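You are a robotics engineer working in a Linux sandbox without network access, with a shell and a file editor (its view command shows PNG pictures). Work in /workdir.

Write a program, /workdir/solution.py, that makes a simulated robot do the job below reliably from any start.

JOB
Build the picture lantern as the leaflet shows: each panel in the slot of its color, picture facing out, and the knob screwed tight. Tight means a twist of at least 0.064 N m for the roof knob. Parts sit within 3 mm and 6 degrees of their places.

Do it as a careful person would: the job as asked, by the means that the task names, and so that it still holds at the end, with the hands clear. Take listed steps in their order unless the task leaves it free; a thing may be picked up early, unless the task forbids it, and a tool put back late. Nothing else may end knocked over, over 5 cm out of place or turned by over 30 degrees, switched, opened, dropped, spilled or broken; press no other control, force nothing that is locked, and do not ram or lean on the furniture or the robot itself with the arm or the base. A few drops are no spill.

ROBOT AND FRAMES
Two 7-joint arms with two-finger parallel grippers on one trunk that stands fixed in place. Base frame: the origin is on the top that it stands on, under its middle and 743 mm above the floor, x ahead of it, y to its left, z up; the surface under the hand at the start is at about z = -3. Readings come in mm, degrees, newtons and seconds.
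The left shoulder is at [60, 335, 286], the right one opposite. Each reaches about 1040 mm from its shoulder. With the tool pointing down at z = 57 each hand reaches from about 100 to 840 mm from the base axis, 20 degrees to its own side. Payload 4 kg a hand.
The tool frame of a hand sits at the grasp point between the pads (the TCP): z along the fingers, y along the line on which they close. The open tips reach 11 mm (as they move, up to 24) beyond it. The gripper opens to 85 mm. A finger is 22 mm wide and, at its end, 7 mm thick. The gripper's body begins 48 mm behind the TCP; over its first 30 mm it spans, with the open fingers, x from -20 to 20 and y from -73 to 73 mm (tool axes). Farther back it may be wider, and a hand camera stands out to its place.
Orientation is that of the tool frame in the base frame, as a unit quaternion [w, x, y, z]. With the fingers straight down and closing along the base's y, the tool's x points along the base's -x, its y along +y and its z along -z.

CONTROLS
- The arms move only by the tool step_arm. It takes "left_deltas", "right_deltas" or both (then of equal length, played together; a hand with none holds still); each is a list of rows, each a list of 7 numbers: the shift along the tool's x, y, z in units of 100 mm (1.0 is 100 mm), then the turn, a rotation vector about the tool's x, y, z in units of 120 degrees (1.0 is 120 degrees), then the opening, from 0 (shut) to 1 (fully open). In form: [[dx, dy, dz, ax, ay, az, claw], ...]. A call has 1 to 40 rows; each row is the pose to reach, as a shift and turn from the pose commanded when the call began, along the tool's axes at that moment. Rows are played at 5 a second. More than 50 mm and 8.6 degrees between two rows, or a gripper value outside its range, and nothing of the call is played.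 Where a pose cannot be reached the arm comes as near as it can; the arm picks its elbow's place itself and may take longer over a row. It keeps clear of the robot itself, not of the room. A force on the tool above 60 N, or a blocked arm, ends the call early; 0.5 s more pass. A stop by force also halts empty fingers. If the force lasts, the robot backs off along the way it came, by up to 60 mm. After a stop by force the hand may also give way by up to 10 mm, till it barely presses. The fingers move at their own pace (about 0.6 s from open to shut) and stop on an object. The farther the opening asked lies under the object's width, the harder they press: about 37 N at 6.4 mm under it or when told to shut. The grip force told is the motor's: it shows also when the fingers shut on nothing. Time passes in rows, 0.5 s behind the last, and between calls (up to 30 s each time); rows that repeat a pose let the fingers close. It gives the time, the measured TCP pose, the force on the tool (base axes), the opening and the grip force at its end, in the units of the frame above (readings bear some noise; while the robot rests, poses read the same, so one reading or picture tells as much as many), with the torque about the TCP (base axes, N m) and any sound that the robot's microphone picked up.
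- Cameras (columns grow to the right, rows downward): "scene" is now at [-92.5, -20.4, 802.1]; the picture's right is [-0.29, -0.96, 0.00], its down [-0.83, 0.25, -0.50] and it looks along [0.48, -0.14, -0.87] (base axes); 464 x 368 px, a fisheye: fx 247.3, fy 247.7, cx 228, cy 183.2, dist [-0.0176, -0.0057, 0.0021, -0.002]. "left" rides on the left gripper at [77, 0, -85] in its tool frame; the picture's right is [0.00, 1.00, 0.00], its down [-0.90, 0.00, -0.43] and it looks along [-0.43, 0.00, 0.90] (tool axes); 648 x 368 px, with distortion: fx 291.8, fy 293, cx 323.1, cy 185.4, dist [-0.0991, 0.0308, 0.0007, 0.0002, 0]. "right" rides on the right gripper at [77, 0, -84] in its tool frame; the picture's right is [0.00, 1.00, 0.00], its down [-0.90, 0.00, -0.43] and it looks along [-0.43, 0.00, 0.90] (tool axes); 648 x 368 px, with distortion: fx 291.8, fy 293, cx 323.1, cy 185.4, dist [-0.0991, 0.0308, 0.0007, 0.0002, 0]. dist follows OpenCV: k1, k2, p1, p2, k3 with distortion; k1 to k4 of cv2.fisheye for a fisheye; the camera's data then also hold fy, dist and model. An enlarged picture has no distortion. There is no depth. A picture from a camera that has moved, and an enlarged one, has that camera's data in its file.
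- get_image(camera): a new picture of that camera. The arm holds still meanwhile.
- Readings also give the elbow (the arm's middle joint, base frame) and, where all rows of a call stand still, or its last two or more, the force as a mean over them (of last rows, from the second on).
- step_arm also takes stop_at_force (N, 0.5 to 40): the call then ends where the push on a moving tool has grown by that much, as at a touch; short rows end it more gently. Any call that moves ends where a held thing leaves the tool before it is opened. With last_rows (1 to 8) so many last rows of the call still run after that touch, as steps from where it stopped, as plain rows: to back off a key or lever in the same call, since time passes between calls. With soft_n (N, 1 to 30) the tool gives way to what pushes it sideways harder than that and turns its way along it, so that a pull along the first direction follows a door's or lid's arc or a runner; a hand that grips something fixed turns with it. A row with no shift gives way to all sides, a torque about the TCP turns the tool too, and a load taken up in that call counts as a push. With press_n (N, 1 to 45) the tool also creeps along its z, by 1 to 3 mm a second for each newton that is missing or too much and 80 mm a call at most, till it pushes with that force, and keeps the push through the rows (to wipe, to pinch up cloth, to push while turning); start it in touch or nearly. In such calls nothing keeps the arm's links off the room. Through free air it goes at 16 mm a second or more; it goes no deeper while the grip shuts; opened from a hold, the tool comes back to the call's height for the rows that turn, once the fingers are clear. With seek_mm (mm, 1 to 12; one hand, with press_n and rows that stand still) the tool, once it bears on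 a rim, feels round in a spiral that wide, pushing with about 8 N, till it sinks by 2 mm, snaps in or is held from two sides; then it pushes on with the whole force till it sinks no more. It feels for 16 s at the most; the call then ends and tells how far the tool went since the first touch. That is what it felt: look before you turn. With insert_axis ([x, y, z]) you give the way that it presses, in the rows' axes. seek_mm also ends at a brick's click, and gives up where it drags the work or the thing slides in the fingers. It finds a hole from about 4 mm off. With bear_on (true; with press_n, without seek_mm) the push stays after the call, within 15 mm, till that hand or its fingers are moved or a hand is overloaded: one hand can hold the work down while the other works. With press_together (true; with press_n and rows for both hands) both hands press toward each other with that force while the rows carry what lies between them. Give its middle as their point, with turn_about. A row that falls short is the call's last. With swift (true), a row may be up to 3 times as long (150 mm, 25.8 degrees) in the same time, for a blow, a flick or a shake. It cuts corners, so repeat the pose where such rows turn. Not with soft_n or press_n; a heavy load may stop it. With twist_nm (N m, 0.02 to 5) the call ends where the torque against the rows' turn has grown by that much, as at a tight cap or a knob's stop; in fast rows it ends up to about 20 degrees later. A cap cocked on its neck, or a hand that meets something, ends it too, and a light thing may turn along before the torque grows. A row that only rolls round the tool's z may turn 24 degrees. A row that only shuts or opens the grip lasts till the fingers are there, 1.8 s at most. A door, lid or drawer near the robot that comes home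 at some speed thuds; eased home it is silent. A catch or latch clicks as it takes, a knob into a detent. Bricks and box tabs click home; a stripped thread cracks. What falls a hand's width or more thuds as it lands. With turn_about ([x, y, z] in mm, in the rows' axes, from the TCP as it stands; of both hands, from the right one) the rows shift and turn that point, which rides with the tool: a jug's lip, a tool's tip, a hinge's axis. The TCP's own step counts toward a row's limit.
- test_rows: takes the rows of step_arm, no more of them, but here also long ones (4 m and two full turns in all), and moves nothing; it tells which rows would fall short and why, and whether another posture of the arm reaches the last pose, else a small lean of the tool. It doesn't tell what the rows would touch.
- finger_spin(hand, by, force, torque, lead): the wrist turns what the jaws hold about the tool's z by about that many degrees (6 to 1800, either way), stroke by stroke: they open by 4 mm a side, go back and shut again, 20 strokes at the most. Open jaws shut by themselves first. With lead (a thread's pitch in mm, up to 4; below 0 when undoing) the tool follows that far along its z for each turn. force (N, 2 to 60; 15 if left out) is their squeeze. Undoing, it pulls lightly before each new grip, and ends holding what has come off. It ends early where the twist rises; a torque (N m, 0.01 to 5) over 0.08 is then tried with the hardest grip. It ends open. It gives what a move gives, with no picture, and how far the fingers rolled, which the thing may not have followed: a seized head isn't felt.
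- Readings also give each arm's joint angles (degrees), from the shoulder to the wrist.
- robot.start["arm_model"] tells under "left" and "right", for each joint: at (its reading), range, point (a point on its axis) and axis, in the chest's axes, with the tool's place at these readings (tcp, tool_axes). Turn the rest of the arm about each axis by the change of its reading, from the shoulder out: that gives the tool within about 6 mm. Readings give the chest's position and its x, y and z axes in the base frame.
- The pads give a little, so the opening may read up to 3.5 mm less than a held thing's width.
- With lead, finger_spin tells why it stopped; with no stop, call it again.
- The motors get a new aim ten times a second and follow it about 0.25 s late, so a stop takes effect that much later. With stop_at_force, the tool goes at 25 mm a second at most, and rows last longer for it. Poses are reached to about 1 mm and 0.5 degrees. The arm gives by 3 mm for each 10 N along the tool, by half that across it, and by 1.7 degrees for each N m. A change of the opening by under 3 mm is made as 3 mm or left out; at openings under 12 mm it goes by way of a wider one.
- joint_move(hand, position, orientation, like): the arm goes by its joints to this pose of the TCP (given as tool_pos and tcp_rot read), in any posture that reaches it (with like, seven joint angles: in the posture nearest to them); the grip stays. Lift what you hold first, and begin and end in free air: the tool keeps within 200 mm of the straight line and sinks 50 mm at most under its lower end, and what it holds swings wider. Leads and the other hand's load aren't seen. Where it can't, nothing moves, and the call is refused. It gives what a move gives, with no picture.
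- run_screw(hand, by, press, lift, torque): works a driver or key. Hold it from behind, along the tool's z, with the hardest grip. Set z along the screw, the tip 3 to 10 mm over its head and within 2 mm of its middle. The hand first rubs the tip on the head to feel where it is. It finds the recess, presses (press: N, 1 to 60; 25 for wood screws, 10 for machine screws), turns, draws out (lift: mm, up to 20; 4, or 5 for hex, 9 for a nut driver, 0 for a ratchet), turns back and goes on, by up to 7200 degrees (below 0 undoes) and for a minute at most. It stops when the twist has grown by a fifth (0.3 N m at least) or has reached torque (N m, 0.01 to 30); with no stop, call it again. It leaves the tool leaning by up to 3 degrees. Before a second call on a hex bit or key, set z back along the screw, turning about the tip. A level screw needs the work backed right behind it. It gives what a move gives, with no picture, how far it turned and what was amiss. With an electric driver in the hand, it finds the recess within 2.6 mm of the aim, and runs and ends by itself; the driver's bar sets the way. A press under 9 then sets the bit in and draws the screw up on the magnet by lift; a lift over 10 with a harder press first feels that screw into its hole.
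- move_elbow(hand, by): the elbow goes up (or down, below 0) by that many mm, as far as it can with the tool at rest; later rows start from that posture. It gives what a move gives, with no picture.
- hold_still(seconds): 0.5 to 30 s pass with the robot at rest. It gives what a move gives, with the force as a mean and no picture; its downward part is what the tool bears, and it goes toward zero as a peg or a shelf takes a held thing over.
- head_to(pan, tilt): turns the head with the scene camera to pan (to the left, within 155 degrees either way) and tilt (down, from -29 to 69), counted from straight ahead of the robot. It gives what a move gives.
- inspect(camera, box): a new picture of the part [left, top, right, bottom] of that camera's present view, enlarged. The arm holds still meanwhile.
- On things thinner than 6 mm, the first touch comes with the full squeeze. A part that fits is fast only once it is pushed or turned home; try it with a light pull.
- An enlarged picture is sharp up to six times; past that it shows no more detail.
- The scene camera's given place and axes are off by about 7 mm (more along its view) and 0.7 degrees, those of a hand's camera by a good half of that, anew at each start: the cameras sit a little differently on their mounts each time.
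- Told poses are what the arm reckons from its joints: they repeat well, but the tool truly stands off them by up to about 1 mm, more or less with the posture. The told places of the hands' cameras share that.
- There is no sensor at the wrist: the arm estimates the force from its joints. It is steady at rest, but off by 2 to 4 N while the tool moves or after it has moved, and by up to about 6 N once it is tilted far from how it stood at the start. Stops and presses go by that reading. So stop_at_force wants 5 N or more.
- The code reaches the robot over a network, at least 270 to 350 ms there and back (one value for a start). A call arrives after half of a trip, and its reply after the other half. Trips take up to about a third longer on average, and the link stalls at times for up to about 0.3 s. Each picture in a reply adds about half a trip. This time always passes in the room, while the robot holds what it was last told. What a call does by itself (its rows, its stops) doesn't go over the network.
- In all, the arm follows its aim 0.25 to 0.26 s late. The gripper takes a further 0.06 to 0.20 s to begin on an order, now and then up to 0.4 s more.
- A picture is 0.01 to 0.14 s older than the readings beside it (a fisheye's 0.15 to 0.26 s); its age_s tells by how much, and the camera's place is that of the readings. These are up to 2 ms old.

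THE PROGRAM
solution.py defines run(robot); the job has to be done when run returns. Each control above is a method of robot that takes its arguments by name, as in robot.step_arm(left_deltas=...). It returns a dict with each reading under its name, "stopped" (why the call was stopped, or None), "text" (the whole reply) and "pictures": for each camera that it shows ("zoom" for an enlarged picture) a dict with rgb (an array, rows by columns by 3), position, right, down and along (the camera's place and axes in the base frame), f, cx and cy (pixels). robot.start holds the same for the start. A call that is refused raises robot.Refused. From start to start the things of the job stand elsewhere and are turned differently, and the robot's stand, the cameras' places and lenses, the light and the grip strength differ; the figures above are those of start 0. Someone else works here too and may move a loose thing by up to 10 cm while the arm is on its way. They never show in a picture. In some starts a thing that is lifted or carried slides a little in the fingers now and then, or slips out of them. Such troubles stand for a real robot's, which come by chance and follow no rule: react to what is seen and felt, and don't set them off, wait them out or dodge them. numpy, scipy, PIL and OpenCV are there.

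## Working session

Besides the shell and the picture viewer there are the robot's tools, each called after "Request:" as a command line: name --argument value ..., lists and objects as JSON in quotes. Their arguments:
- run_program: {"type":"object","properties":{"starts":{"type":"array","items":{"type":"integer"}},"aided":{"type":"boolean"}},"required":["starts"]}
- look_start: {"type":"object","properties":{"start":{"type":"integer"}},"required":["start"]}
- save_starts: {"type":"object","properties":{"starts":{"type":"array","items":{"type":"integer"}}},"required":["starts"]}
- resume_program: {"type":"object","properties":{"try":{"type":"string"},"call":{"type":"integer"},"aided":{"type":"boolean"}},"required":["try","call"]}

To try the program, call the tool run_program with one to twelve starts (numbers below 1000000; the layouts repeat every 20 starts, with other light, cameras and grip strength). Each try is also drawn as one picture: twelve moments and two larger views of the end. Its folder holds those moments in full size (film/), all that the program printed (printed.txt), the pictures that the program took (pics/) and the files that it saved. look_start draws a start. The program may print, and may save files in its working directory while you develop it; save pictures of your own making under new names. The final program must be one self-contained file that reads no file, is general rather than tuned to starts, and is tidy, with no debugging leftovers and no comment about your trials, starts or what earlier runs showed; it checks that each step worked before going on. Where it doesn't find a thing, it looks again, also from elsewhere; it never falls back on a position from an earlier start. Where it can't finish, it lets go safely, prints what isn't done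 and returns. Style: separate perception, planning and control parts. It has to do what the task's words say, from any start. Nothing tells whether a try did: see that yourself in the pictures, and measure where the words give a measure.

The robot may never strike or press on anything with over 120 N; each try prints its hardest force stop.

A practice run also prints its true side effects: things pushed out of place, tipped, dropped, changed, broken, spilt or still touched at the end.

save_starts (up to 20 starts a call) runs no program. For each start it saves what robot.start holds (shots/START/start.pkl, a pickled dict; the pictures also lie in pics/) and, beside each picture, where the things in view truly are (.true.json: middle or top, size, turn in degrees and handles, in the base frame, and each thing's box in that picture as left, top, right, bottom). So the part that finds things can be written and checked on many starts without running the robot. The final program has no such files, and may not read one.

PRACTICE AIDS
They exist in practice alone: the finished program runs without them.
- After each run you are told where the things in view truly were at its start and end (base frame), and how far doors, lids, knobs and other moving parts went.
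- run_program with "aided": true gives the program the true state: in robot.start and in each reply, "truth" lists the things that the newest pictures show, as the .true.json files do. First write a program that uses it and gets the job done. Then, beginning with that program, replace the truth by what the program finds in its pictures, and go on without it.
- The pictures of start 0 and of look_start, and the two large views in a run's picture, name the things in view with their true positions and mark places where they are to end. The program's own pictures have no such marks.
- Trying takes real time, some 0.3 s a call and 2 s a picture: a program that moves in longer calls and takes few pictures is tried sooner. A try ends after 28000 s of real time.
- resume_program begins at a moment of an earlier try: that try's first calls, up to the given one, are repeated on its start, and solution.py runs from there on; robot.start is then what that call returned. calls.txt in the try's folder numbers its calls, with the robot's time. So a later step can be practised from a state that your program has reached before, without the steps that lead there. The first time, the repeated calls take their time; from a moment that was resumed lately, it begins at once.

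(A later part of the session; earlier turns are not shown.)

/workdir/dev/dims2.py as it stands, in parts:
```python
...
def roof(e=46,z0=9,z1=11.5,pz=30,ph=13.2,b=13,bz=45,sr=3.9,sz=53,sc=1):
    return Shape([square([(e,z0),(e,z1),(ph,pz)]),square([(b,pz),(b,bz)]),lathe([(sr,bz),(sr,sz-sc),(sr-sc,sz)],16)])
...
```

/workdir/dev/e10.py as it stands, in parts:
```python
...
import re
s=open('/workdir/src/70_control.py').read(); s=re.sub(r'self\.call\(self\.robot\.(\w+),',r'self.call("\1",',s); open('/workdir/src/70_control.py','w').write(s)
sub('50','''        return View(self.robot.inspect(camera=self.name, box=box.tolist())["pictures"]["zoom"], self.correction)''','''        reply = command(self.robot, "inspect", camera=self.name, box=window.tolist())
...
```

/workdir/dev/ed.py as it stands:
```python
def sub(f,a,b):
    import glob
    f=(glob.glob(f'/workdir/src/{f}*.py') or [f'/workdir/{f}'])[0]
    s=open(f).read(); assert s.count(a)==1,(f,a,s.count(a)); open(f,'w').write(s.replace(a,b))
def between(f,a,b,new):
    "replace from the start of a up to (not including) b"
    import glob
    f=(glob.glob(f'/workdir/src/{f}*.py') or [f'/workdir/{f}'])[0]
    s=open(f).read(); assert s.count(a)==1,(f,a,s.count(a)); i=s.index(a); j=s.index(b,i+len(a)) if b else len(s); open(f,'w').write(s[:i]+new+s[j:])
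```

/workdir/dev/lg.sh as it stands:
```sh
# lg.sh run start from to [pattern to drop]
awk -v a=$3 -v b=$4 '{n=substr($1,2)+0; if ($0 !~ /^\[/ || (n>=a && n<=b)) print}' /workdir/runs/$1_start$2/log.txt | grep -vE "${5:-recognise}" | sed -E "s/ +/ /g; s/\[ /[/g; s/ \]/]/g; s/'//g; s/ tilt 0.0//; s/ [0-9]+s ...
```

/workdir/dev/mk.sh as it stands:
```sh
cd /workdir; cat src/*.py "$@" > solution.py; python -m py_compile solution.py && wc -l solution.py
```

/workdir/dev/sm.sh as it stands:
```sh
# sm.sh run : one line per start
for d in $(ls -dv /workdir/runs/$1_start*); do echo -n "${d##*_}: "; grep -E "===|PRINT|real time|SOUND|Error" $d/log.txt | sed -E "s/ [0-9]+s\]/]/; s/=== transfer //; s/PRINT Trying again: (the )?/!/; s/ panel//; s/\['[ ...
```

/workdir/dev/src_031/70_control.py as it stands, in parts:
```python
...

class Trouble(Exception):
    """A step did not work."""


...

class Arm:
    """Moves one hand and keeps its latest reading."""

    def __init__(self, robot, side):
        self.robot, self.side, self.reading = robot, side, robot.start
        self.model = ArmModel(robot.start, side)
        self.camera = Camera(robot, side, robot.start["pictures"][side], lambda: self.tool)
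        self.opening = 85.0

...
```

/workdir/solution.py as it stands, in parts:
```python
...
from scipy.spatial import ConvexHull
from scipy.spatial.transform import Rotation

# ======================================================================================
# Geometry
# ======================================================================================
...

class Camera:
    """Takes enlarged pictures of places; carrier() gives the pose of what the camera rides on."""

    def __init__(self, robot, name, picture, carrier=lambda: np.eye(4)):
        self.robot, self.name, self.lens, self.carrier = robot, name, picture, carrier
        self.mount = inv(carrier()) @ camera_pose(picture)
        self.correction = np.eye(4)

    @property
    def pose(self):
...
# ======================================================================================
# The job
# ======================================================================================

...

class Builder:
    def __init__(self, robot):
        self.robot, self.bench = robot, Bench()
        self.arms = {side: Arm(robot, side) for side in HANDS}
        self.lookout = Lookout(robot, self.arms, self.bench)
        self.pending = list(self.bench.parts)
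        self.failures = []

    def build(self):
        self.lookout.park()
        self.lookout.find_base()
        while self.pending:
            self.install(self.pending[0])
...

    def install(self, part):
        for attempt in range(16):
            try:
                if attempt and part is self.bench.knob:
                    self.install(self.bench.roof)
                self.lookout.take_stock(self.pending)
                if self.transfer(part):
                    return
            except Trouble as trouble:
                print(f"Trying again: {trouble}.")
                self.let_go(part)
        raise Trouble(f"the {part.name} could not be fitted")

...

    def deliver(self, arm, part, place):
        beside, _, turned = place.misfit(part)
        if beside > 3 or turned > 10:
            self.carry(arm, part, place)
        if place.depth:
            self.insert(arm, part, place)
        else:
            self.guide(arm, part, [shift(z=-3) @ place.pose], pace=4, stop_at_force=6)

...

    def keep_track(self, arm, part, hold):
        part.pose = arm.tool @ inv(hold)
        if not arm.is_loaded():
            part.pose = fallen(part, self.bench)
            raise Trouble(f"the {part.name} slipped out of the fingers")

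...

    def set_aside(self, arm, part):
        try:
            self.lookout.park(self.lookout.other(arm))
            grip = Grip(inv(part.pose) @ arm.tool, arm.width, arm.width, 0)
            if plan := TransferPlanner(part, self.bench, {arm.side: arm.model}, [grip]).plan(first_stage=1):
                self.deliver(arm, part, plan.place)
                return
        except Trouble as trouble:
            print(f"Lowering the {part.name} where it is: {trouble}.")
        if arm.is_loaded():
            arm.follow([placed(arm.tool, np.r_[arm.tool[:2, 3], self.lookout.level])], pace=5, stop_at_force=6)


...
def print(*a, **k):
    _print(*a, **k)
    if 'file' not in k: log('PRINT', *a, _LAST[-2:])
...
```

Request:
run_program --starts '[41,48,50,51,52,53,54,55,56,58]'

```text
start 41: the program ran to its end; ended at 998 s after 450 calls; force stops 0; side effects: none; picture: runs/031_start41/film.png
truly, at the start (base frame, mm): tulip panel middle [360.0, -32.0, 48.0], turned -93.0 degrees; sun panel middle [377.0, 283.0, 48.0], turned -93.0 degrees; leaf panel middle [372.0, 178.0, 48.0], turned -93.0 degrees; snowflake panel middle [355.0, -137.0, 48.0], turned -93.0 degrees; battery tea light middle [245.0, 301.0, 26.0], turned 67.0 degrees; lantern roof middle [196.0, -56.0, 34.0], turned -149.0 degrees; roof knob middle [145.0, -202.0, 12.0], turned -42.0 degrees; lantern leaflet middle [571.0, 51.0, 133.0], turned -99.0 degrees; folded yellow t-shirt middle [420.0, -372.0, 39.0], turned -92.0 degrees; lantern board middle [298.0, 77.0, 10.0], turned -93.0 degrees; folded yellow t-shirt middle [430.0, -380.0, 18.0], turned -94.0 degrees; shirts board middle [419.0, -375.0, 4.0], turned -93.0 degrees; lantern base middle [248.0, 79.0, 17.0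], turned -93.0 degrees; yellow t-shirt middle [450.0, 506.0, 33.0], its own corners (two of the hem, then the upper outer ends) [[453.0, 440.0, 1.0], [451.0, 489.0, 1.0], [551.0, 534.0, 1.0], [374.0, 456.0, 1.0]], the middle of its top edge [467.0, 584.0, 2.0], 19% lying open
truly, at the end (base frame, mm): tulip panel middle [210.0, 81.0, 52.0], turned -93.0 degrees; sun panel middle [245.0, 42.0, 52.0], turned -3.0 degrees; leaf panel middle [284.0, 77.0, 52.0], turned 87.0 degrees; snowflake panel middle [249.0, 116.0, 52.0], turned 177.0 degrees; battery tea light middle [248.0, 80.0, 39.0], turned 71.0 degrees; lantern roof middle [247.0, 79.0, 109.0], turned -93.0 degrees; roof knob middle [247.0, 79.0, 140.0], turned -122.0 degrees; yellow t-shirt middle [450.0, 506.0, 33.0], its own corners (two of the hem, then the upper outer ends) [[453.0, 440.0, 1.0], [451.0, 489.0, 1.0], [551.0, 534.0, 1.0], [374.0, 456.0, 1.0]], the middle of its top edge [467.0, 584.0, 2.0], 19% lying open; folded yellow t-shirt middle [420.0, -372.0, 39.0], turned -92.0 degrees; folded yellow t-shirt middle [430.0, -380.0, 18.0], turned -94.0 degrees; shirts board middle [419.0, -375.0, 4.0], turned -93.0 degrees

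start 48: the program ran to its end; ended at 1040 s after 455 calls; force stops 0; side effects: none; picture: runs/031_start48/film.png
truly, at the start (base frame, mm): tulip panel middle [319.0, -59.0, 46.0], turned -88.0 degrees; sun panel middle [307.0, 256.0, 46.0], turned -88.0 degrees; leaf panel middle [311.0, 151.0, 46.0], turned -88.0 degrees; snowflake panel middle [322.0, -164.0, 46.0], turned -88.0 degrees; battery tea light middle [226.0, 209.0, 24.0], turned 142.0 degrees; lantern roof middle [151.0, -111.0, 32.0], turned 104.0 degrees; roof knob middle [198.0, -243.0, 10.0], turned 95.0 degrees; lantern leaflet middle [506.0, 22.0, 130.0], turned -89.0 degrees; lantern board middle [247.0, 43.0, 8.0], turned -88.0 degrees; lantern base middle [197.0, 41.0, 15.0], turned -88.0 degrees; yellow t-shirt middle [359.0, 485.0, 31.0], its own corners (two of the hem, then the upper outer ends) [[368.0, 420.0, -1.0], [362.0, 468.0, -1.0], [458.0, 522.0, -1.0], [289.0, 428.0, -1.0]], the middle of its top edge [369.0, 564.0, -1.0], 19% lying open; folded yellow t-shirt middle [409.0, -393.0, 37.0], turned -87.0 degrees; folded yellow t-shirt middle [420.0, -400.0, 16.0], turned -89.0 degrees; shirts board middle [408.0, -396.0, 2.0], turned -88.0 degrees
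truly, at the end (base frame, mm): tulip panel middle [160.0, 41.0, 50.0], turned -88.0 degrees; sun panel middle [199.0, 5.0, 50.0], turned 2.0 degrees; leaf panel middle [233.0, 43.0, 50.0], turned 92.0 degrees; snowflake panel middle [196.0, 79.0, 50.0], turned -178.0 degrees; battery tea light middle [198.0, 43.0, 37.0], turned 165.0 degrees; lantern roof middle [197.0, 42.0, 107.0], turned 92.0 degrees; roof knob middle [197.0, 42.0, 138.0], turned 97.0 degrees; folded yellow t-shirt middle [409.0, -393.0, 37.0], turned -87.0 degrees; yellow t-shirt middle [359.0, 485.0, 31.0], its own corners (two of the hem, then the upper outer ends) [[368.0, 420.0, -1.0], [362.0, 468.0, -1.0], [458.0, 522.0, -1.0], [289.0, 428.0, -1.0]], the middle of its top edge [369.0, 564.0, -1.0], 19% lying open; folded yellow t-shirt middle [420.0, -400.0, 16.0], turned -89.0 degrees; shirts board middle [408.0, -396.0, 2.0], turned -88.0 degrees

start 50: the program ran to its end; ended at 998 s after 429 calls; force stops 0; side effects: none; picture: runs/031_start50/film.png
truly, at the start (base frame, mm): tulip panel middle [380.0, -70.0, 42.0], turned -93.0 degrees; sun panel middle [395.0, 245.0, 42.0], turned -93.0 degrees; leaf panel middle [390.0, 140.0, 42.0], turned -93.0 degrees; snowflake panel middle [375.0, -174.0, 42.0], turned -93.0 degrees; battery tea light middle [192.0, 164.0, 17.0], turned -58.0 degrees; lantern roof middle [165.0, -243.0, 25.0], turned -84.0 degrees; roof knob middle [138.0, -54.0, 6.0], turned 100.0 degrees; yellow t-shirt middle [467.0, 469.0, 27.0], its own corners (two of the hem, then the upper outer ends) [[470.0, 403.0, -5.0], [468.0, 452.0, -5.0], [568.0, 498.0, -5.0], [391.0, 418.0, -5.0]], the middle of its top edge [483.0, 547.0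, -5.0], 19% lying open; lantern leaflet middle [613.0, 46.0, 126.0], turned -95.0 degrees; lantern board middle [317.0, 39.0, 4.0], turned -93.0 degrees; lantern base middle [267.0, 41.0, 11.0], turned -93.0 degrees; folded yellow t-shirt middle [442.0, -410.0, 33.0], turned -91.0 degrees; folded yellow t-shirt middle [453.0, -418.0, 12.0], turned -94.0 degrees; shirts board middle [441.0, -413.0, -2.0], turned -93.0 degrees
truly, at the end (base frame, mm): tulip panel middle [230.0, 43.0, 46.0], turned -94.0 degrees; sun panel middle [265.0, 4.0, 46.0], turned -4.0 degrees; leaf panel middle [304.0, 38.0, 46.0], turned 86.0 degrees; lantern roof middle [266.0, 41.0, 103.0], turned 176.0 degrees; roof knob middle [266.0, 41.0, 134.0], turned 87.0 degrees; folded yellow t-shirt middle [442.0, -410.0, 33.0], turned -91.0 degrees; yellow t-shirt middle [467.0, 469.0, 27.0], its own corners (two of the hem, then the upper outer ends) [[470.0, 403.0, -5.0], [468.0, 452.0, -5.0], [568.0, 498.0, -5.0], [391.0, 418.0, -5.0]], the middle of its top edge [483.0, 547.0, -5.0], 19% lying open; folded yellow t-shirt middle [453.0, -418.0, 12.0], turned -94.0 degrees; shirts board middle [441.0, -413.0, -2.0], turned -93.0 degrees

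start 51: the program ran to its end; ended at 979 s after 437 calls; force stops 0; side effects: none; picture: runs/031_start51/film.png
truly, at the start (base frame, mm): tulip panel middle [402.0, -126.0, 48.0], turned -84.0 degrees; sun panel middle [371.0, 188.0, 48.0], turned -84.0 degrees; leaf panel middle [381.0, 83.0, 48.0], turned -84.0 degrees; snowflake panel middle [413.0, -230.0, 48.0], turned -84.0 degrees; battery tea light middle [217.0, 165.0, 26.0], turned -48.0 degrees; lantern roof middle [293.0, -167.0, 34.0], turned -84.0 degrees; roof knob middle [227.0, -322.0, 12.0], turned 124.0 degrees; folded yellow t-shirt middle [514.0, -453.0, 39.0], turned -83.0 degrees; lantern leaflet middle [589.0, 53.0, 132.0], turned -88.0 degrees; folded yellow t-shirt middle [525.0, -460.0, 18.0], turned -86.0 degrees; shirts board middle [513.0, -457.0, 4.0], turned -84.0 degrees; lantern board middle [324.0, -28.0, 10.0], turned -84.0 degrees; lantern base middle [274.0, -33.0, 17.0], turned -84.0 degrees; yellow t-shirt middle [409.0, 419.0, 33.0], its own corners (two of the hem, then the upper outer ends) [[421.0, 355.0, 1.0], [412.0, 403.0, 1.0], [504.0, 463.0, 1.0], [341.0, 358.0, 1.0]], the middle of its top edge [414.0, 499.0, 1.0], 19% lying open
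truly, at the end (base frame, mm): tulip panel middle [236.0, -36.0, 51.0], turned -85.0 degrees; sun panel middle [277.0, -71.0, 52.0], turned 5.0 degrees; leaf panel middle [311.0, -30.0, 52.0], turned 95.0 degrees; snowflake panel middle [271.0, 4.0, 52.0], turned -175.0 degrees; lantern roof middle [273.0, -33.0, 109.0], turned -86.0 degrees; roof knob middle [273.0, -33.0, 140.0], turned 123.0 degrees; yellow t-shirt middle [409.0, 419.0, 33.0], its own corners (two of the hem, then the upper outer ends) [[421.0, 355.0, 1.0], [412.0, 403.0, 1.0], [504.0, 463.0, 1.0], [341.0, 358.0, 1.0]], the middle of its top edge [414.0, 499.0, 1.0], 19% lying open; folded yellow t-shirt middle [514.0, -453.0, 39.0], turned -83.0 degrees; folded yellow t-shirt middle [525.0, -460.0, 18.0], turned -86.0 degrees; shirts board middle [513.0, -457.0, 4.0], turned -84.0 degrees

start 52: the program ran to its end; ended at 968 s after 446 calls; force stops 0; side effects: none; picture: runs/031_start52/film.png
truly, at the start (base frame, mm): tulip panel middle [331.0, -117.0, 39.0], turned -88.0 degrees; sun panel middle [320.0, 198.0, 39.0], turned -88.0 degrees; leaf panel middle [324.0, 93.0, 39.0], turned -88.0 degrees; snowflake panel middle [335.0, -222.0, 39.0], turned -88.0 degrees; battery tea light middle [217.0, 219.0, 18.0], turned 159.0 degrees; lantern roof middle [146.0, -135.0, 26.0], turned -2.0 degrees; roof knob middle [238.0, -248.0, 11.0], turned -88.0 degrees; lantern leaflet middle [533.0, 22.0, 124.0], turned -93.0 degrees; folded yellow t-shirt middle [421.0, -451.0, 31.0], turned -87.0 degrees; yellow t-shirt middle [373.0, 427.0, 25.0], its own corners (two of the hem, then the upper outer ends) [[382.0, 362.0, -7.0], [375.0, 410.0, -7.0], [471.0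, 464.0, -8.0], [302.0, 370.0, -7.0]], the middle of its top edge [383.0, 506.0, -7.0], 19% lying open; folded yellow t-shirt middle [432.0, -458.0, 9.0], turned -89.0 degrees; shirts board middle [420.0, -454.0, -5.0], turned -88.0 degrees; lantern board middle [259.0, -15.0, 1.0], turned -88.0 degrees; lantern base middle [209.0, -16.0, 8.0], turned -88.0 degrees
truly, at the end (base frame, mm): tulip panel middle [172.0, -17.0, 43.0], turned -89.0 degrees; sun panel middle [210.0, -54.0, 43.0], turned 1.0 degrees; leaf panel middle [247.0, -16.0, 43.0], turned 91.0 degrees; battery tea light middle [210.0, -16.0, 31.0], turned 121.0 degrees; lantern roof middle [209.0, -16.0, 101.0], turned 1.0 degrees; roof knob middle [209.0, -16.0, 132.0], turned -105.0 degrees; folded yellow t-shirt middle [421.0, -451.0, 31.0], turned -87.0 degrees; yellow t-shirt middle [373.0, 427.0, 25.0], its own corners (two of the hem, then the upper outer ends) [[382.0, 362.0, -7.0], [375.0, 410.0, -7.0], [471.0, 464.0, -8.0], [302.0, 370.0, -7.0]], the middle of its top edge [383.0, 506.0, -7.0], 19% lying open; folded yellow t-shirt middle [432.0, -458.0, 9.0], turned -89.0 degrees; shirts board middle [420.0, -454.0, -5.0], turned -88.0 degrees

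start 53: the program ran to its end; ended at 993 s after 436 calls; force stops 0; side effects: none; picture: runs/031_start53/film.png
truly, at the start (base frame, mm): tulip panel middle [387.0, -153.0, 39.0], turned -94.0 degrees; sun panel middle [407.0, 161.0, 39.0], turned -94.0 degrees; leaf panel middle [400.0, 57.0, 39.0], turned -94.0 degrees; snowflake panel middle [380.0, -258.0, 39.0], turned -94.0 degrees; battery tea light middle [286.0, 209.0, 18.0], turned -119.0 degrees; lantern roof middle [289.0, -166.0, 26.0], turned 43.0 degrees; roof knob middle [230.0, -297.0, 11.0], turned -171.0 degrees; lantern leaflet middle [579.0, -87.0, 124.0], turned -89.0 degrees; lantern board middle [326.0, -44.0, 1.0], turned -94.0 degrees; folded yellow t-shirt middle [442.0, -494.0, 30.0], turned -93.0 degrees; lantern base middle [276.0, -40.0, 8.0], turned -94.0 degrees; folded yellow t-shirt middle [453.0, -502.0, 9.0], turned -95.0 degrees; yellow t-shirt middle [483.0, 384.0, 25.0], its own corners (two of the hem, then the upper outer ends) [[485.0, 318.0, -7.0], [484.0, 367.0, -7.0], [585.0, 411.0, -8.0], [407.0, 335.0, -8.0]], the middle of its top edge [501.0, 461.0, -7.0], 19% lying open; shirts board middle [441.0, -497.0, -5.0], turned -94.0 degrees
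truly, at the end (base frame, mm): tulip panel middle [238.0, -37.0, 43.0], turned -95.0 degrees; sun panel middle [273.0, -78.0, 43.0], turned -5.0 degrees; leaf panel middle [313.0, -44.0, 43.0], turned 85.0 degrees; snowflake panel middle [279.0, -3.0, 43.0], turned 175.0 degrees; battery tea light middle [276.0, -40.0, 31.0], turned -136.0 degrees; lantern roof middle [276.0, -40.0, 101.0], turned 85.0 degrees; roof knob middle [276.0, -40.0, 131.0], turned 159.0 degrees; folded yellow t-shirt middle [442.0, -494.0, 30.0], turned -93.0 degrees; folded yellow t-shirt middle [453.0, -502.0, 9.0], turned -95.0 degrees; yellow t-shirt middle [483.0, 384.0, 25.0], its own corners (two of the hem, then the upper outer ends) [[485.0, 318.0, -7.0], [484.0, 367.0, -7.0], [585.0, 411.0, -8.0], [407.0, 335.0, -8.0]], the middle of its top edge [501.0, 461.0, -7.0], 19% lying open; shirts board middle [441.0, -497.0, -5.0], turned -94.0 degrees

start 54: the program ran to its end; ended at 1084 s after 478 calls; force stops 0; side effects: none; picture: runs/031_start54/film.png
truly, at the start (base frame, mm): tulip panel middle [385.0, -115.0, 43.0], turned -86.0 degrees; sun panel middle [361.0, 199.0, 43.0], turned -86.0 degrees; leaf panel middle [369.0, 94.0, 43.0], turned -86.0 degrees; snowflake panel middle [393.0, -220.0, 43.0], turned -86.0 degrees; battery tea light middle [230.0, 184.0, 22.0], turned 104.0 degrees; lantern roof middle [289.0, -186.0, 30.0], turned -72.0 degrees; roof knob middle [162.0, -147.0, 8.0], turned 170.0 degrees; lantern leaflet middle [567.0, 92.0, 128.0], turned -79.0 degrees; folded yellow t-shirt middle [489.0, -445.0, 34.0], turned -84.0 degrees; yellow t-shirt middle [404.0, 430.0, 29.0], its own corners (two of the hem, then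 the upper outer ends) [[416.0, 365.0, -3.0], [407.0, 413.0, -3.0], [501.0, 471.0, -4.0], [336.0, 371.0, -4.0]], the middle of its top edge [411.0, 509.0, -3.0], 19% lying open; folded yellow t-shirt middle [500.0, -451.0, 13.0], turned -87.0 degrees; shirts board middle [488.0, -448.0, -1.0], turned -86.0 degrees; lantern board middle [309.0, -16.0, 5.0], turned -86.0 degrees; lantern base middle [260.0, -19.0, 12.0], turned -86.0 degrees
truly, at the end (base frame, mm): tulip panel middle [222.0, -22.0, 47.0], turned -86.0 degrees; sun panel middle [263.0, -56.0, 47.0], turned 4.0 degrees; leaf panel middle [295.0, -17.0, 47.0], turned 94.0 degrees; lantern roof middle [259.0, -19.0, 105.0], turned -86.0 degrees; roof knob middle [259.0, -19.0, 135.0], turned -146.0 degrees; yellow t-shirt middle [404.0, 430.0, 29.0], its own corners (two of the hem, then the upper outer ends) [[416.0, 365.0, -3.0], [407.0, 413.0, -3.0], [501.0, 471.0, -4.0], [336.0, 371.0, -4.0]], the middle of its top edge [411.0, 509.0, -3.0], 19% lying open; folded yellow t-shirt middle [489.0, -445.0, 34.0], turned -84.0 degrees; folded yellow t-shirt middle [500.0, -451.0, 13.0], turned -87.0 degrees; shirts board middle [488.0, -448.0, -1.0], turned -86.0 degrees

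start 55: the program ran to its end; ended at 1007 s after 444 calls; force stops 0; side effects: none; picture: runs/031_start55/film.png
truly, at the start (base frame, mm): tulip panel middle [390.0, -114.0, 40.0], turned -87.0 degrees; sun panel middle [372.0, 201.0, 40.0], turned -87.0 degrees; leaf panel middle [378.0, 96.0, 40.0], turned -87.0 degrees; snowflake panel middle [396.0, -219.0, 40.0], turned -87.0 degrees; battery tea light middle [208.0, 148.0, 19.0], turned -37.0 degrees; lantern roof middle [299.0, -147.0, 27.0], turned -102.0 degrees; folded yellow t-shirt middle [487.0, -446.0, 31.0], turned -85.0 degrees; lantern leaflet middle [598.0, -82.0, 125.0], turned -85.0 degrees; folded yellow t-shirt middle [498.0, -453.0, 10.0], turned -88.0 degrees; shirts board middle [486.0, -449.0, -4.0], turned -87.0 degrees; lantern board middle [316.0, -13.0, 2.0], turned -87.0 degrees; lantern base middle [266.0, -16.0, 9.0], turned -87.0 degrees; yellow t-shirt middle [419.0, 431.0, 25.0], its own corners (two of the hem, then the upper outer ends) [[430.0, 366.0, -7.0], [422.0, 414.0, -7.0], [517.0, 470.0, -7.0], [350.0, 373.0, -7.0]], the middle of its top edge [428.0, 510.0, -6.0], 19% lying open
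truly, at the end (base frame, mm): tulip panel middle [229.0, -17.0, 44.0], turned -87.0 degrees; sun panel middle [269.0, -53.0, 44.0], turned 3.0 degrees; leaf panel middle [304.0, -14.0, 44.0], turned 93.0 degrees; snowflake panel middle [264.0, 22.0, 44.0], turned -177.0 degrees; lantern roof middle [266.0, -15.0, 102.0], turned -87.0 degrees; roof knob middle [266.0, -15.0, 132.0], turned -101.0 degrees; yellow t-shirt middle [419.0, 431.0, 25.0], its own corners (two of the hem, then the upper outer ends) [[430.0, 366.0, -7.0], [422.0, 414.0, -7.0], [517.0, 470.0, -7.0], [350.0, 373.0, -7.0]], the middle of its top edge [428.0, 510.0, -6.0], 19% lying open; folded yellow t-shirt middle [487.0, -446.0, 31.0], turned -85.0 degrees; folded yellow t-shirt middle [498.0, -453.0, 10.0], turned -88.0 degrees; shirts board middle [486.0, -449.0, -4.0], turned -87.0 degrees

start 56: the program ran to its end; ended at 999 s after 442 calls; force stops 0; side effects: none; picture: runs/031_start56/film.png
truly, at the start (base frame, mm): tulip panel middle [343.0, -197.0, 44.0], turned -96.0 degrees; sun panel middle [375.0, 116.0, 44.0], turned -96.0 degrees; leaf panel middle [364.0, 12.0, 44.0], turned -96.0 degrees; snowflake panel middle [332.0, -301.0, 44.0], turned -96.0 degrees; battery tea light middle [256.0, 138.0, 22.0], turned -82.0 degrees; lantern roof middle [128.0, -215.0, 27.0], turned -109.0 degrees; roof knob middle [242.0, -172.0, 16.0], turned -69.0 degrees; lantern leaflet middle [588.0, 15.0, 128.0], turned -94.0 degrees; folded yellow t-shirt middle [386.0, -540.0, 35.0], turned -95.0 degrees; folded yellow t-shirt middle [396.0, -549.0, 14.0], turned -97.0 degrees; shirts board middle [384.0, -543.0, 0.0], turned -96.0 degrees; yellow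 t-shirt middle [459.0, 336.0, 29.0], its own corners (two of the hem, then the upper outer ends) [[459.0, 270.0, -3.0], [459.0, 319.0, -3.0], [561.0, 359.0, -3.0], [381.0, 290.0, -3.0]], the middle of its top edge [480.0, 413.0, -3.0], 19% lying open; lantern board middle [286.0, -85.0, 6.0], turned -96.0 degrees; lantern base middle [236.0, -80.0, 13.0], turned -96.0 degrees
truly, at the end (base frame, mm): tulip panel middle [199.0, -76.0, 48.0], turned -97.0 degrees; sun panel middle [232.0, -117.0, 48.0], turned -7.0 degrees; leaf panel middle [273.0, -85.0, 48.0], turned 83.0 degrees; snowflake panel middle [240.0, -43.0, 48.0], turned 173.0 degrees; battery tea light middle [237.0, -81.0, 35.0], turned -110.0 degrees; lantern roof middle [236.0, -80.0, 105.0], turned 173.0 degrees; roof knob middle [236.0, -80.0, 136.0], turned -69.0 degrees; folded yellow t-shirt middle [386.0, -540.0, 35.0], turned -95.0 degrees; folded yellow t-shirt middle [396.0, -549.0, 14.0], turned -97.0 degrees; yellow t-shirt middle [459.0, 336.0, 29.0], its own corners (two of the hem, then the upper outer ends) [[459.0, 270.0, -3.0], [459.0, 319.0, -3.0], [561.0, 359.0, -3.0], [381.0, 290.0, -3.0]], the middle of its top edge [480.0, 413.0, -3.0], 19% lying open; shirts board middle [384.0, -543.0, 0.0], turned -96.0 degrees

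start 58: the program ran to its end; ended at 1147 s after 516 calls; force stops 0; side effects: none; picture: runs/031_start58/film.png
truly, at the start (base frame, mm): tulip panel middle [378.0, -1.0, 40.0], turned -87.0 degrees; sun panel middle [362.0, 313.0, 40.0], turned -87.0 degrees; leaf panel middle [367.0, 209.0, 40.0], turned -87.0 degrees; snowflake panel middle [384.0, -106.0, 40.0], turned -87.0 degrees; battery tea light middle [209.0, 298.0, 18.0], turned -29.0 degrees; lantern roof middle [251.0, -81.0, 26.0], turned -2.0 degrees; roof knob middle [113.0, 38.0, 4.0], turned 161.0 degrees; yellow t-shirt middle [411.0, 543.0, 25.0], its own corners (two of the hem, then the upper outer ends) [[421.0, 478.0, -7.0], [414.0, 526.0, -7.0], [509.0, 582.0, -7.0], [341.0, 486.0, -7.0]], the middle of its top edge [420.0, 622.0, -7.0], 19% lying open; lantern leaflet middle [578.0, 72.0, 124.0], turned -90.0 degrees; lantern board middle [305.0, 100.0, 2.0], turned -87.0 degrees; lantern base middle [255.0, 98.0, 9.0], turned -87.0 degrees
truly, at the end (base frame, mm): tulip panel middle [218.0, 97.0, 44.0], turned -87.0 degrees; sun panel middle [257.0, 61.0, 44.0], turned 3.0 degrees; leaf panel middle [292.0, 100.0, 44.0], turned 93.0 degrees; lantern roof middle [256.0, 98.0, 101.0], turned 3.0 degrees; roof knob middle [256.0, 98.0, 132.0], turned 109.0 degrees; yellow t-shirt middle [411.0, 543.0, 25.0], its own corners (two of the hem, then the upper outer ends) [[421.0, 478.0, -7.0], [414.0, 526.0, -7.0], [509.0, 582.0, -7.0], [341.0, 486.0, -7.0]], the middle of its top edge [420.0, 622.0, -7.0], 19% lying open; folded yellow t-shirt middle [474.0, -333.0, 31.0], turned -86.0 degrees; folded yellow t-shirt middle [485.0, -340.0, 10.0], turned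 -88.0 degrees; shirts board middle [473.0, -337.0, -4.0], turned -87.0 degrees
Trying again: the right hand did not get hold of the knob.
```

```bash
cd /workdir; sh dev/sm.sh 031; cat runs/031*/log.txt | grep picture_side | awk '{v=$NF; if (v<0) v=-v; print v}' | sort -n | head -5 | tr '\n' ' '; echo; grep -c "torque asked" runs/031*/log.txt | tr '\n' ' '; echo; sh dev/lg.sh 031 58 290 400 'recognise|travel|follow_base' | cut -c1-150 | head -40
```

```text
start41: [72]tea light [129]orange [170]blue [206]yellow [240]green [274]roof [306]knob [450]real time 1708 cpu 161 

start48: [69]tea light [109]orange [149]blue [191]yellow [232]green [276]roof [310]knob [455]real time 1772 cpu 155 

start50: [68]tea light [108]orange [148]blue [183]yellow [217]green [251]roof [284]knob [429]real time 1693 cpu 155 

start51: [64]tea light [105]orange [148]blue [184]yellow [218]green [257]roof [292]knob [437]real time 1716 cpu 156 

start52: [68]tea light [114]orange [154]blue [191]yellow [229]green [269]roof [302]knob [446]real time 1687 cpu 157 

start53: [67]tea light [113]orange [152]blue [188]yellow [224]green [259]roof [292]knob [436]real time 1779 cpu 157 

start54: [68]tea light [114]orange [157]blue [194]yellow [228]green [271]roof [306]knob [326]roof [336]knob [478]real time 1825 cpu 173 

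start55: [67]tea light [105]orange [144]blue [185]yellow [223]green [264]roof [299]knob [444]real time 1793 cpu 163 

start56: [66]tea light [104]orange [154]blue [191]yellow [227]green [264]roof [299]knob [442]real time 1787 cpu 172 

start58: [68]tea light [119]orange [158]blue [194]yellow [229]green [274]roof [308]knob [329]roof [339]knob [349]!right hand did not get hold of the knob.  [361]roof [372]knob [516]real time 1979 cpu 185 

0.501 0.549 0.562 0.575 0.615 
runs/031_start41/log.txt:2 runs/031_start48/log.txt:2 runs/031_start50/log.txt:2 runs/031_start51/log.txt:2 runs/031_start52/log.txt:2 runs/031_start53/log.txt:2 runs/031_start54/log.txt:2 runs/031_start55/log.txt:2 runs/031_start56/log.txt:2 runs/031_start58/log.txt:2 
[290] measure roof [-0.33 -0.74 46.77 -0.43 0.2 0.1] [0.71/1.00, 0.73/0.89] base [255. 98.4 -0.5] yaw 3.1 
[291] guide 2 short [0.04 0.12 0.37 0.11 0.03 0.1] F [1.7 -0.6 -1.1] w 26.0
[294] measure roof [-0.04 0.07 12.14 0.04 0.06 0.04] [0.73/1.00, 0.71/0.94] base [255.1 98.5 -0.5] yaw 3.1 
[295] guide 22 short [-0.53 -0.02 0.74 0.06 -0.04 -0.12] F [0.2 -0.4 1.] w 26.0
[298] measure roof [-0.2 -0.49 0.57 0. -0.06 0.05] [0.75/1.00, 0.71/0.94] base [255. 98.3 -0.5] yaw 3.0 
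[299] opening 37 36.8 [254.9 98.4 129.1] [0.8, -1.2, -0.2]
[303] measure roof [-0.33 -0.47 0.49 0. -0.06 0.05] [0.72/1.00, 0.73/0.95] base [254.9 98.4 -0.5] yaw 3.0 
[308] === transfer knob
[313] examine knob [113. 38.2 -7.8] yaw -92.5 tilt 0.8 0.90/1.00 
[313] plan right final False c7.4 w 25.5 47.5 pitch 15 leans 14 15 to base [245.7 -102.6 1.5] yaw -135.4
[317] confirm [113.2 39.2 -7.5] yaw -93.0 tilt 0.3 0.80/1.00 
[321] opening 16 25.6 [113.5 44.4 20.7] [2.4, -0.2, -0.3]
[322] guide 1 short [0.1 0.35 0.4 0. -0. -0.] F [0.8 -1.6 -0.1] w 25.6
[324] STOP step_arm stopped in row 6 (right hand): touch
[324] guide 1 short [0.21 0.16 1.97 -0.17 0.12 -0.38] F [1.2 -0.8 0.1] w 25.6
[325] opening 37 37.2 [249.2 -99.1 28.6] [1.3, -0.8, -0.3]
[329] === transfer roof
[334] examine roof [254.4 97.8 74.4] yaw 92.9 tilt 0.1 0.79/0.97 
[336] measure roof [-0.19 -0.49 0.4 0.02 0.11 -0.] [0.70/1.00, 0.75/0.98] base [254.7 97.9 -0.5] yaw 3.0 
[339] === transfer knob
[344] examine knob [244.5 -102.9 -1.1] yaw 13.2 tilt 1.0 0.91/0.97 
[344] plan right final True c1.2 w 25.5 47.5 pitch 0 leans 1 0 to roof [254.9 97.7 120.3] yaw 63.1 tilt 0.1
[346] confirm [245.4 -102.7 -0.2] yaw 13.2 tilt 0.7 0.88/1.00 
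[348] opening 16 15.2 [245.3 -103.2 26.3] [2.2, -0.6, -1.0]
[349] opening 48 47.2 [245.3 -103.2 26.3] [2.2, -0.6, -0.9]
[349] trouble: the right hand did not get hold of the knob
[349] PRINT Trying again: the right hand did not get hold of the knob. [0.91/0.97, 0.88/1.00]
[354] MOVED? knob 0.07/0.00 
[361] locate knob [306.7 -120.8 1.5] yaw -169.0 tilt 37.2
[361] === transfer roof
[366] examine roof [254.7 97.4 74.9] yaw -87.1 tilt 0.1 0.80/0.97 
[368] measure roof [-0.3 -0.48 0.51 0.07 0.09 -0.04] [0.70/1.00, 0.75/0.99] base [255. 97.9 -0.5] yaw 3.1 
[372] === transfer knob
[377] examine knob [301.5 -118.1 -1.] yaw -0.4 tilt 0.7 0.96/0.95 
[377] plan left final True c1.3 w 25.5 47.5 pitch 0 leans 1 0 to roof [255. 97.9 120.4] yaw -26.9 tilt 0.1
[381] confirm [300.9 -119.8 2.1] yaw -0.0 tilt 0.7 0.91/0.96 
[383] opening 16 25.6 [301.5 -119.9 28.5] [0.2, -2.1, 1.4]
[384] guide 1 short [-0.64 -0.85 0.22 0. -0. -0.] F [1.8 0.6 -2.2] w 25.6
[390] measure knob [-1.69 1.82 28.07 -0.61 -3.18 0.] [0.66/0.94, 0.86/0.73] roof [255.2 97.7 74.6] yaw -86.9 
[391] guide 2 short [0.06 -0.38 0.06 0.09 -0.05 0.05] F [1. -1.1 -0.1] w 25.6
```

```bash
cd /workdir/dev; cat > e11.py <<'E'
from ed import *
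s=open('/workdir/src/70_control.py').read()
block=s[s.index('class Trouble(Exception):'):s.index('class Arm:')]
sub('70',block,'')
sub('10','''from scipy.spatial.transform import Rotation

''','''from scipy.spatial.transform import Rotation


'''+block)
BAR='# '+'='*86+'\n'
sub('50','class Camera:',BAR+'# Perception: the cameras\n'+BAR+'\nclass Camera:')
sub('80','# The job\n','# The job: looking\n')
sub('80','''class Builder:
''',BAR+'# The job: building\n'+BAR+'''
class Builder:
    """Fits the parts one after another, and goes on only when a part is seen to sit right."""

''')
sub('80','''    def install(self, part):
''','''    def install(self, part):
        """Moves a part on, grip by grip, until it is seated; a mishap with the knob may have unseated the roof."""
''')
sub('80','''    def deliver(self, arm, part, place):
''','''    def deliver(self, arm, part, place):
        """Brings the held part over a place, and puts it in or down there."""
''')
sub('80','''    def set_aside(self, arm, part):
''','''    def set_aside(self, arm, part):
        """Puts the held part in a free place, or else lowers it until it touches."""
''')
sub('80','''    def keep_track(self, arm, part, hold):
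''','''    def keep_track(self, arm, part, hold):
        """Notes where the held part is after a move, or where it fell."""
''')
E
python3 e11.py; cd ..; sh dev/mk.sh; python3 - <<'E'
import ast,re,collections
src=open('solution.py').read(); tree=ast.parse(src)
words=collections.Counter()
for n in ast.walk(tree):
    if isinstance(n,ast.Name) and isinstance(n.ctx,ast.Load): words[n.id]+=1
    if isinstance(n,ast.Attribute) and isinstance(n.ctx,ast.Load): words[n.attr]+=1
defs=set()
for n in ast.walk(tree):
    if isinstance(n,(ast.FunctionDef,ast.ClassDef)): defs.add(n.name)
    if isinstance(n,ast.Name) and isinstance(n.ctx,ast.Store): defs.add(n.id)
    if isinstance(n,ast.Attribute) and isinstance(n.ctx,ast.Store): defs.add(n.attr)
    if isinstance(n,ast.alias): defs.add(n.asname or n.name)
print('never read:',sorted(d for d in defs if not words[d]))
for f in ast.walk(tree):
    if isinstance(f,ast.FunctionDef):
        loads={n.id for n in ast.walk(f) if isinstance(n,ast.Name) and isinstance(n.ctx,ast.Load)}
        st={n.id for n in ast.walk(f) if isinstance(n,ast.Name) and isinstance(n.ctx,ast.Store)}|{a.arg for a in f.args.args}
        if st-loads-{'_'}: print('unused in',f.name,st-loads-{'_'})
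import builtins
known=defs|{a.arg for n in ast.walk(tree) if isinstance(n,ast.arguments) for a in n.args+n.kwonlyargs+[x for x in (n.vararg,n.kwarg) if x]}|set(dir(builtins))
print('undefined:',{n.id for n in ast.walk(tree) if isinstance(n,ast.Name)}-known)
print('long lines',[(i+1,len(l)) for i,l in enumerate(src.split('\n')) if len(l)>124])
E
grep -nE "open\(|pickle|truth|debug|TODO|trial|earlier|sleep|print\(" solution.py; sed -n 1,40p solution.py
```

```text
1697 solution.py
never read: ['_', '__init__', 'run']
unused in release {'self'}
undefined: {'trouble', 'refusal'}
long lines [(364, 127), (874, 126), (898, 126), (902, 133), (904, 130), (989, 131), (1001, 126), (1117, 127), (1155, 131), (1301, 127), (1330, 130), (1348, 129), (1375, 134)]
1535:                print(f"Trying again: {trouble}.")
1683:            print(f"Lowering the {part.name} where it is: {trouble}.")
1693:        print(f"Stopped: {trouble}. Not done: {', '.join(part.name for part in builder.pending)}.")
1697:        print(f"The hands could not be parked: {trouble}.")
"""Builds the picture lantern: tea light, four panels, roof and knob, in the leaflet's order.

Lengths are in mm and angles in degrees. A pose is a 4 x 4 matrix in the robot's base frame.
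The file has six parts: geometry, models, perception, planning, control and the job itself.
"""
import itertools
from contextlib import suppress
from dataclasses import dataclass, replace
from functools import lru_cache
from operator import attrgetter

import cv2
import numpy as np
from scipy.optimize import least_squares
from scipy.spatial import ConvexHull
from scipy.spatial.transform import Rotation


class Trouble(Exception):
    """A step did not work."""


class NoWay(Trouble):
    """No clear route was found, and nothing has moved."""


def command(robot, control, **arguments):
    """Runs one of the robot's controls and returns its reply."""
    try:
        return getattr(robot, control)(**arguments)
    except robot.Refused as refusal:
        raise Trouble(f"{control} was refused: {refusal}") from refusal


# ======================================================================================
# Geometry
# ======================================================================================

UP = np.array([0.0, 0.0, 1.0])
norm = np.linalg.norm
```

```bash
cd /workdir; awk 'length>120 {print FILENAME": "$0}' src/*.py | sed 's#src/##; s/_[a-z]*.py:/:/'
```

```text
20:               [edge for side in SIDES[::2] for edge in rectangle((-75, -16.5), (-28, 28), side @ shift(2) @ turn(y=90))])
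25:         self.light = Part("tea light", LIGHT, {"amber": rings(4, (1.5, 24), (1.5, 28)), "white": rings(10, (14, 5), (14, 15))},
60:         return np.array([-self.mirror * bearing, pitch, 0 * pitch, bend, self.mirror * swivel, flex, self.mirror * roll])
60:     """Up, across as low over the floor as is clear, and down; or None. moving: the hand and its load, in the tool's frame."""
60:         camera = shift(*centre) @ turn(z=azimuth + offset - 90) @ turn(x=90 + elevation + rise) @ shift(z=-stretch * distance)
60:         options.append((model.strain(tool) + (offset / 70) ** 2 + rise / 20 + 4 * abs(stretch - 1) + 6 * hidden + 2 * in_line, tool))
60:         if np.isfinite(cost) and all(gap(tool, other)[0] > 90 for other in offered) and clearance(gripper(85), tool, bodies) > 22:
65:     room = np.min([shape.distance(apply(inv(pose) @ bench.board, spots + 8 * UP)) for shape, pose in bench.standing(part)], axis=0)
65:     places = [Place(bench.base, spot @ turn(z=spin) @ pose) for spot in free_spots(part, bench) for spin in range(0, 360, 30)]
65:     """Lists of (cost, place), each one grip farther from the goal: the seat, upright, lying, and just out of a corner."""
65:             cost = model.strain(tools) + model.strain(tools @ shift(z=-STANDOFF)) + (lean(tools) / 50) ** 4 + lean(tools) / 100
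65:             usable &= (lean(self.holds) < (1 if self.part.shape is KNOB else 50)) & [grip.width < 60 for grip in self.grips]
65:         routes = (plan_route(model, start, model.posture(start)[-1], end, load, bodies, floor) for start, end, load, floor in legs)
80:         return [self.other(arm).body] + (self.bench.obstacles(*without) + self.bench.verge if known else self.bench.standing())
80:         yield [(self.head.look(np.array([230, 230 * side, self.level]), 270), grid * [1, side, 1]) for side in (1, -1)], self.head
80:             matches = [match for view, points in views for point in points for match in search(part, view, point, 95, most_tilt)]
80:         fits = [(fit_edges(FIXTURES, base.pose @ side, [view], [(STAND, np.eye(4))], 8, (5, 5, 10, 1, 1, 1)), side) for side in SIDES]
80:         starts = [rack.pose @ shift(z=5) @ turn(y=lean) @ shift(z=-5) for rack in self.bench.racks() for lean in (-6, 0, 4)]
80:         cameras = [self.head] + [arm.camera for arm in self.arms.values() if norm(arm.camera.pose[:3, 3] - centre) < 480]
80:         views = [view for camera in cameras if (view := camera.look(centre, 0.9 * norm(corners - centre, axis=1).max()))]
```

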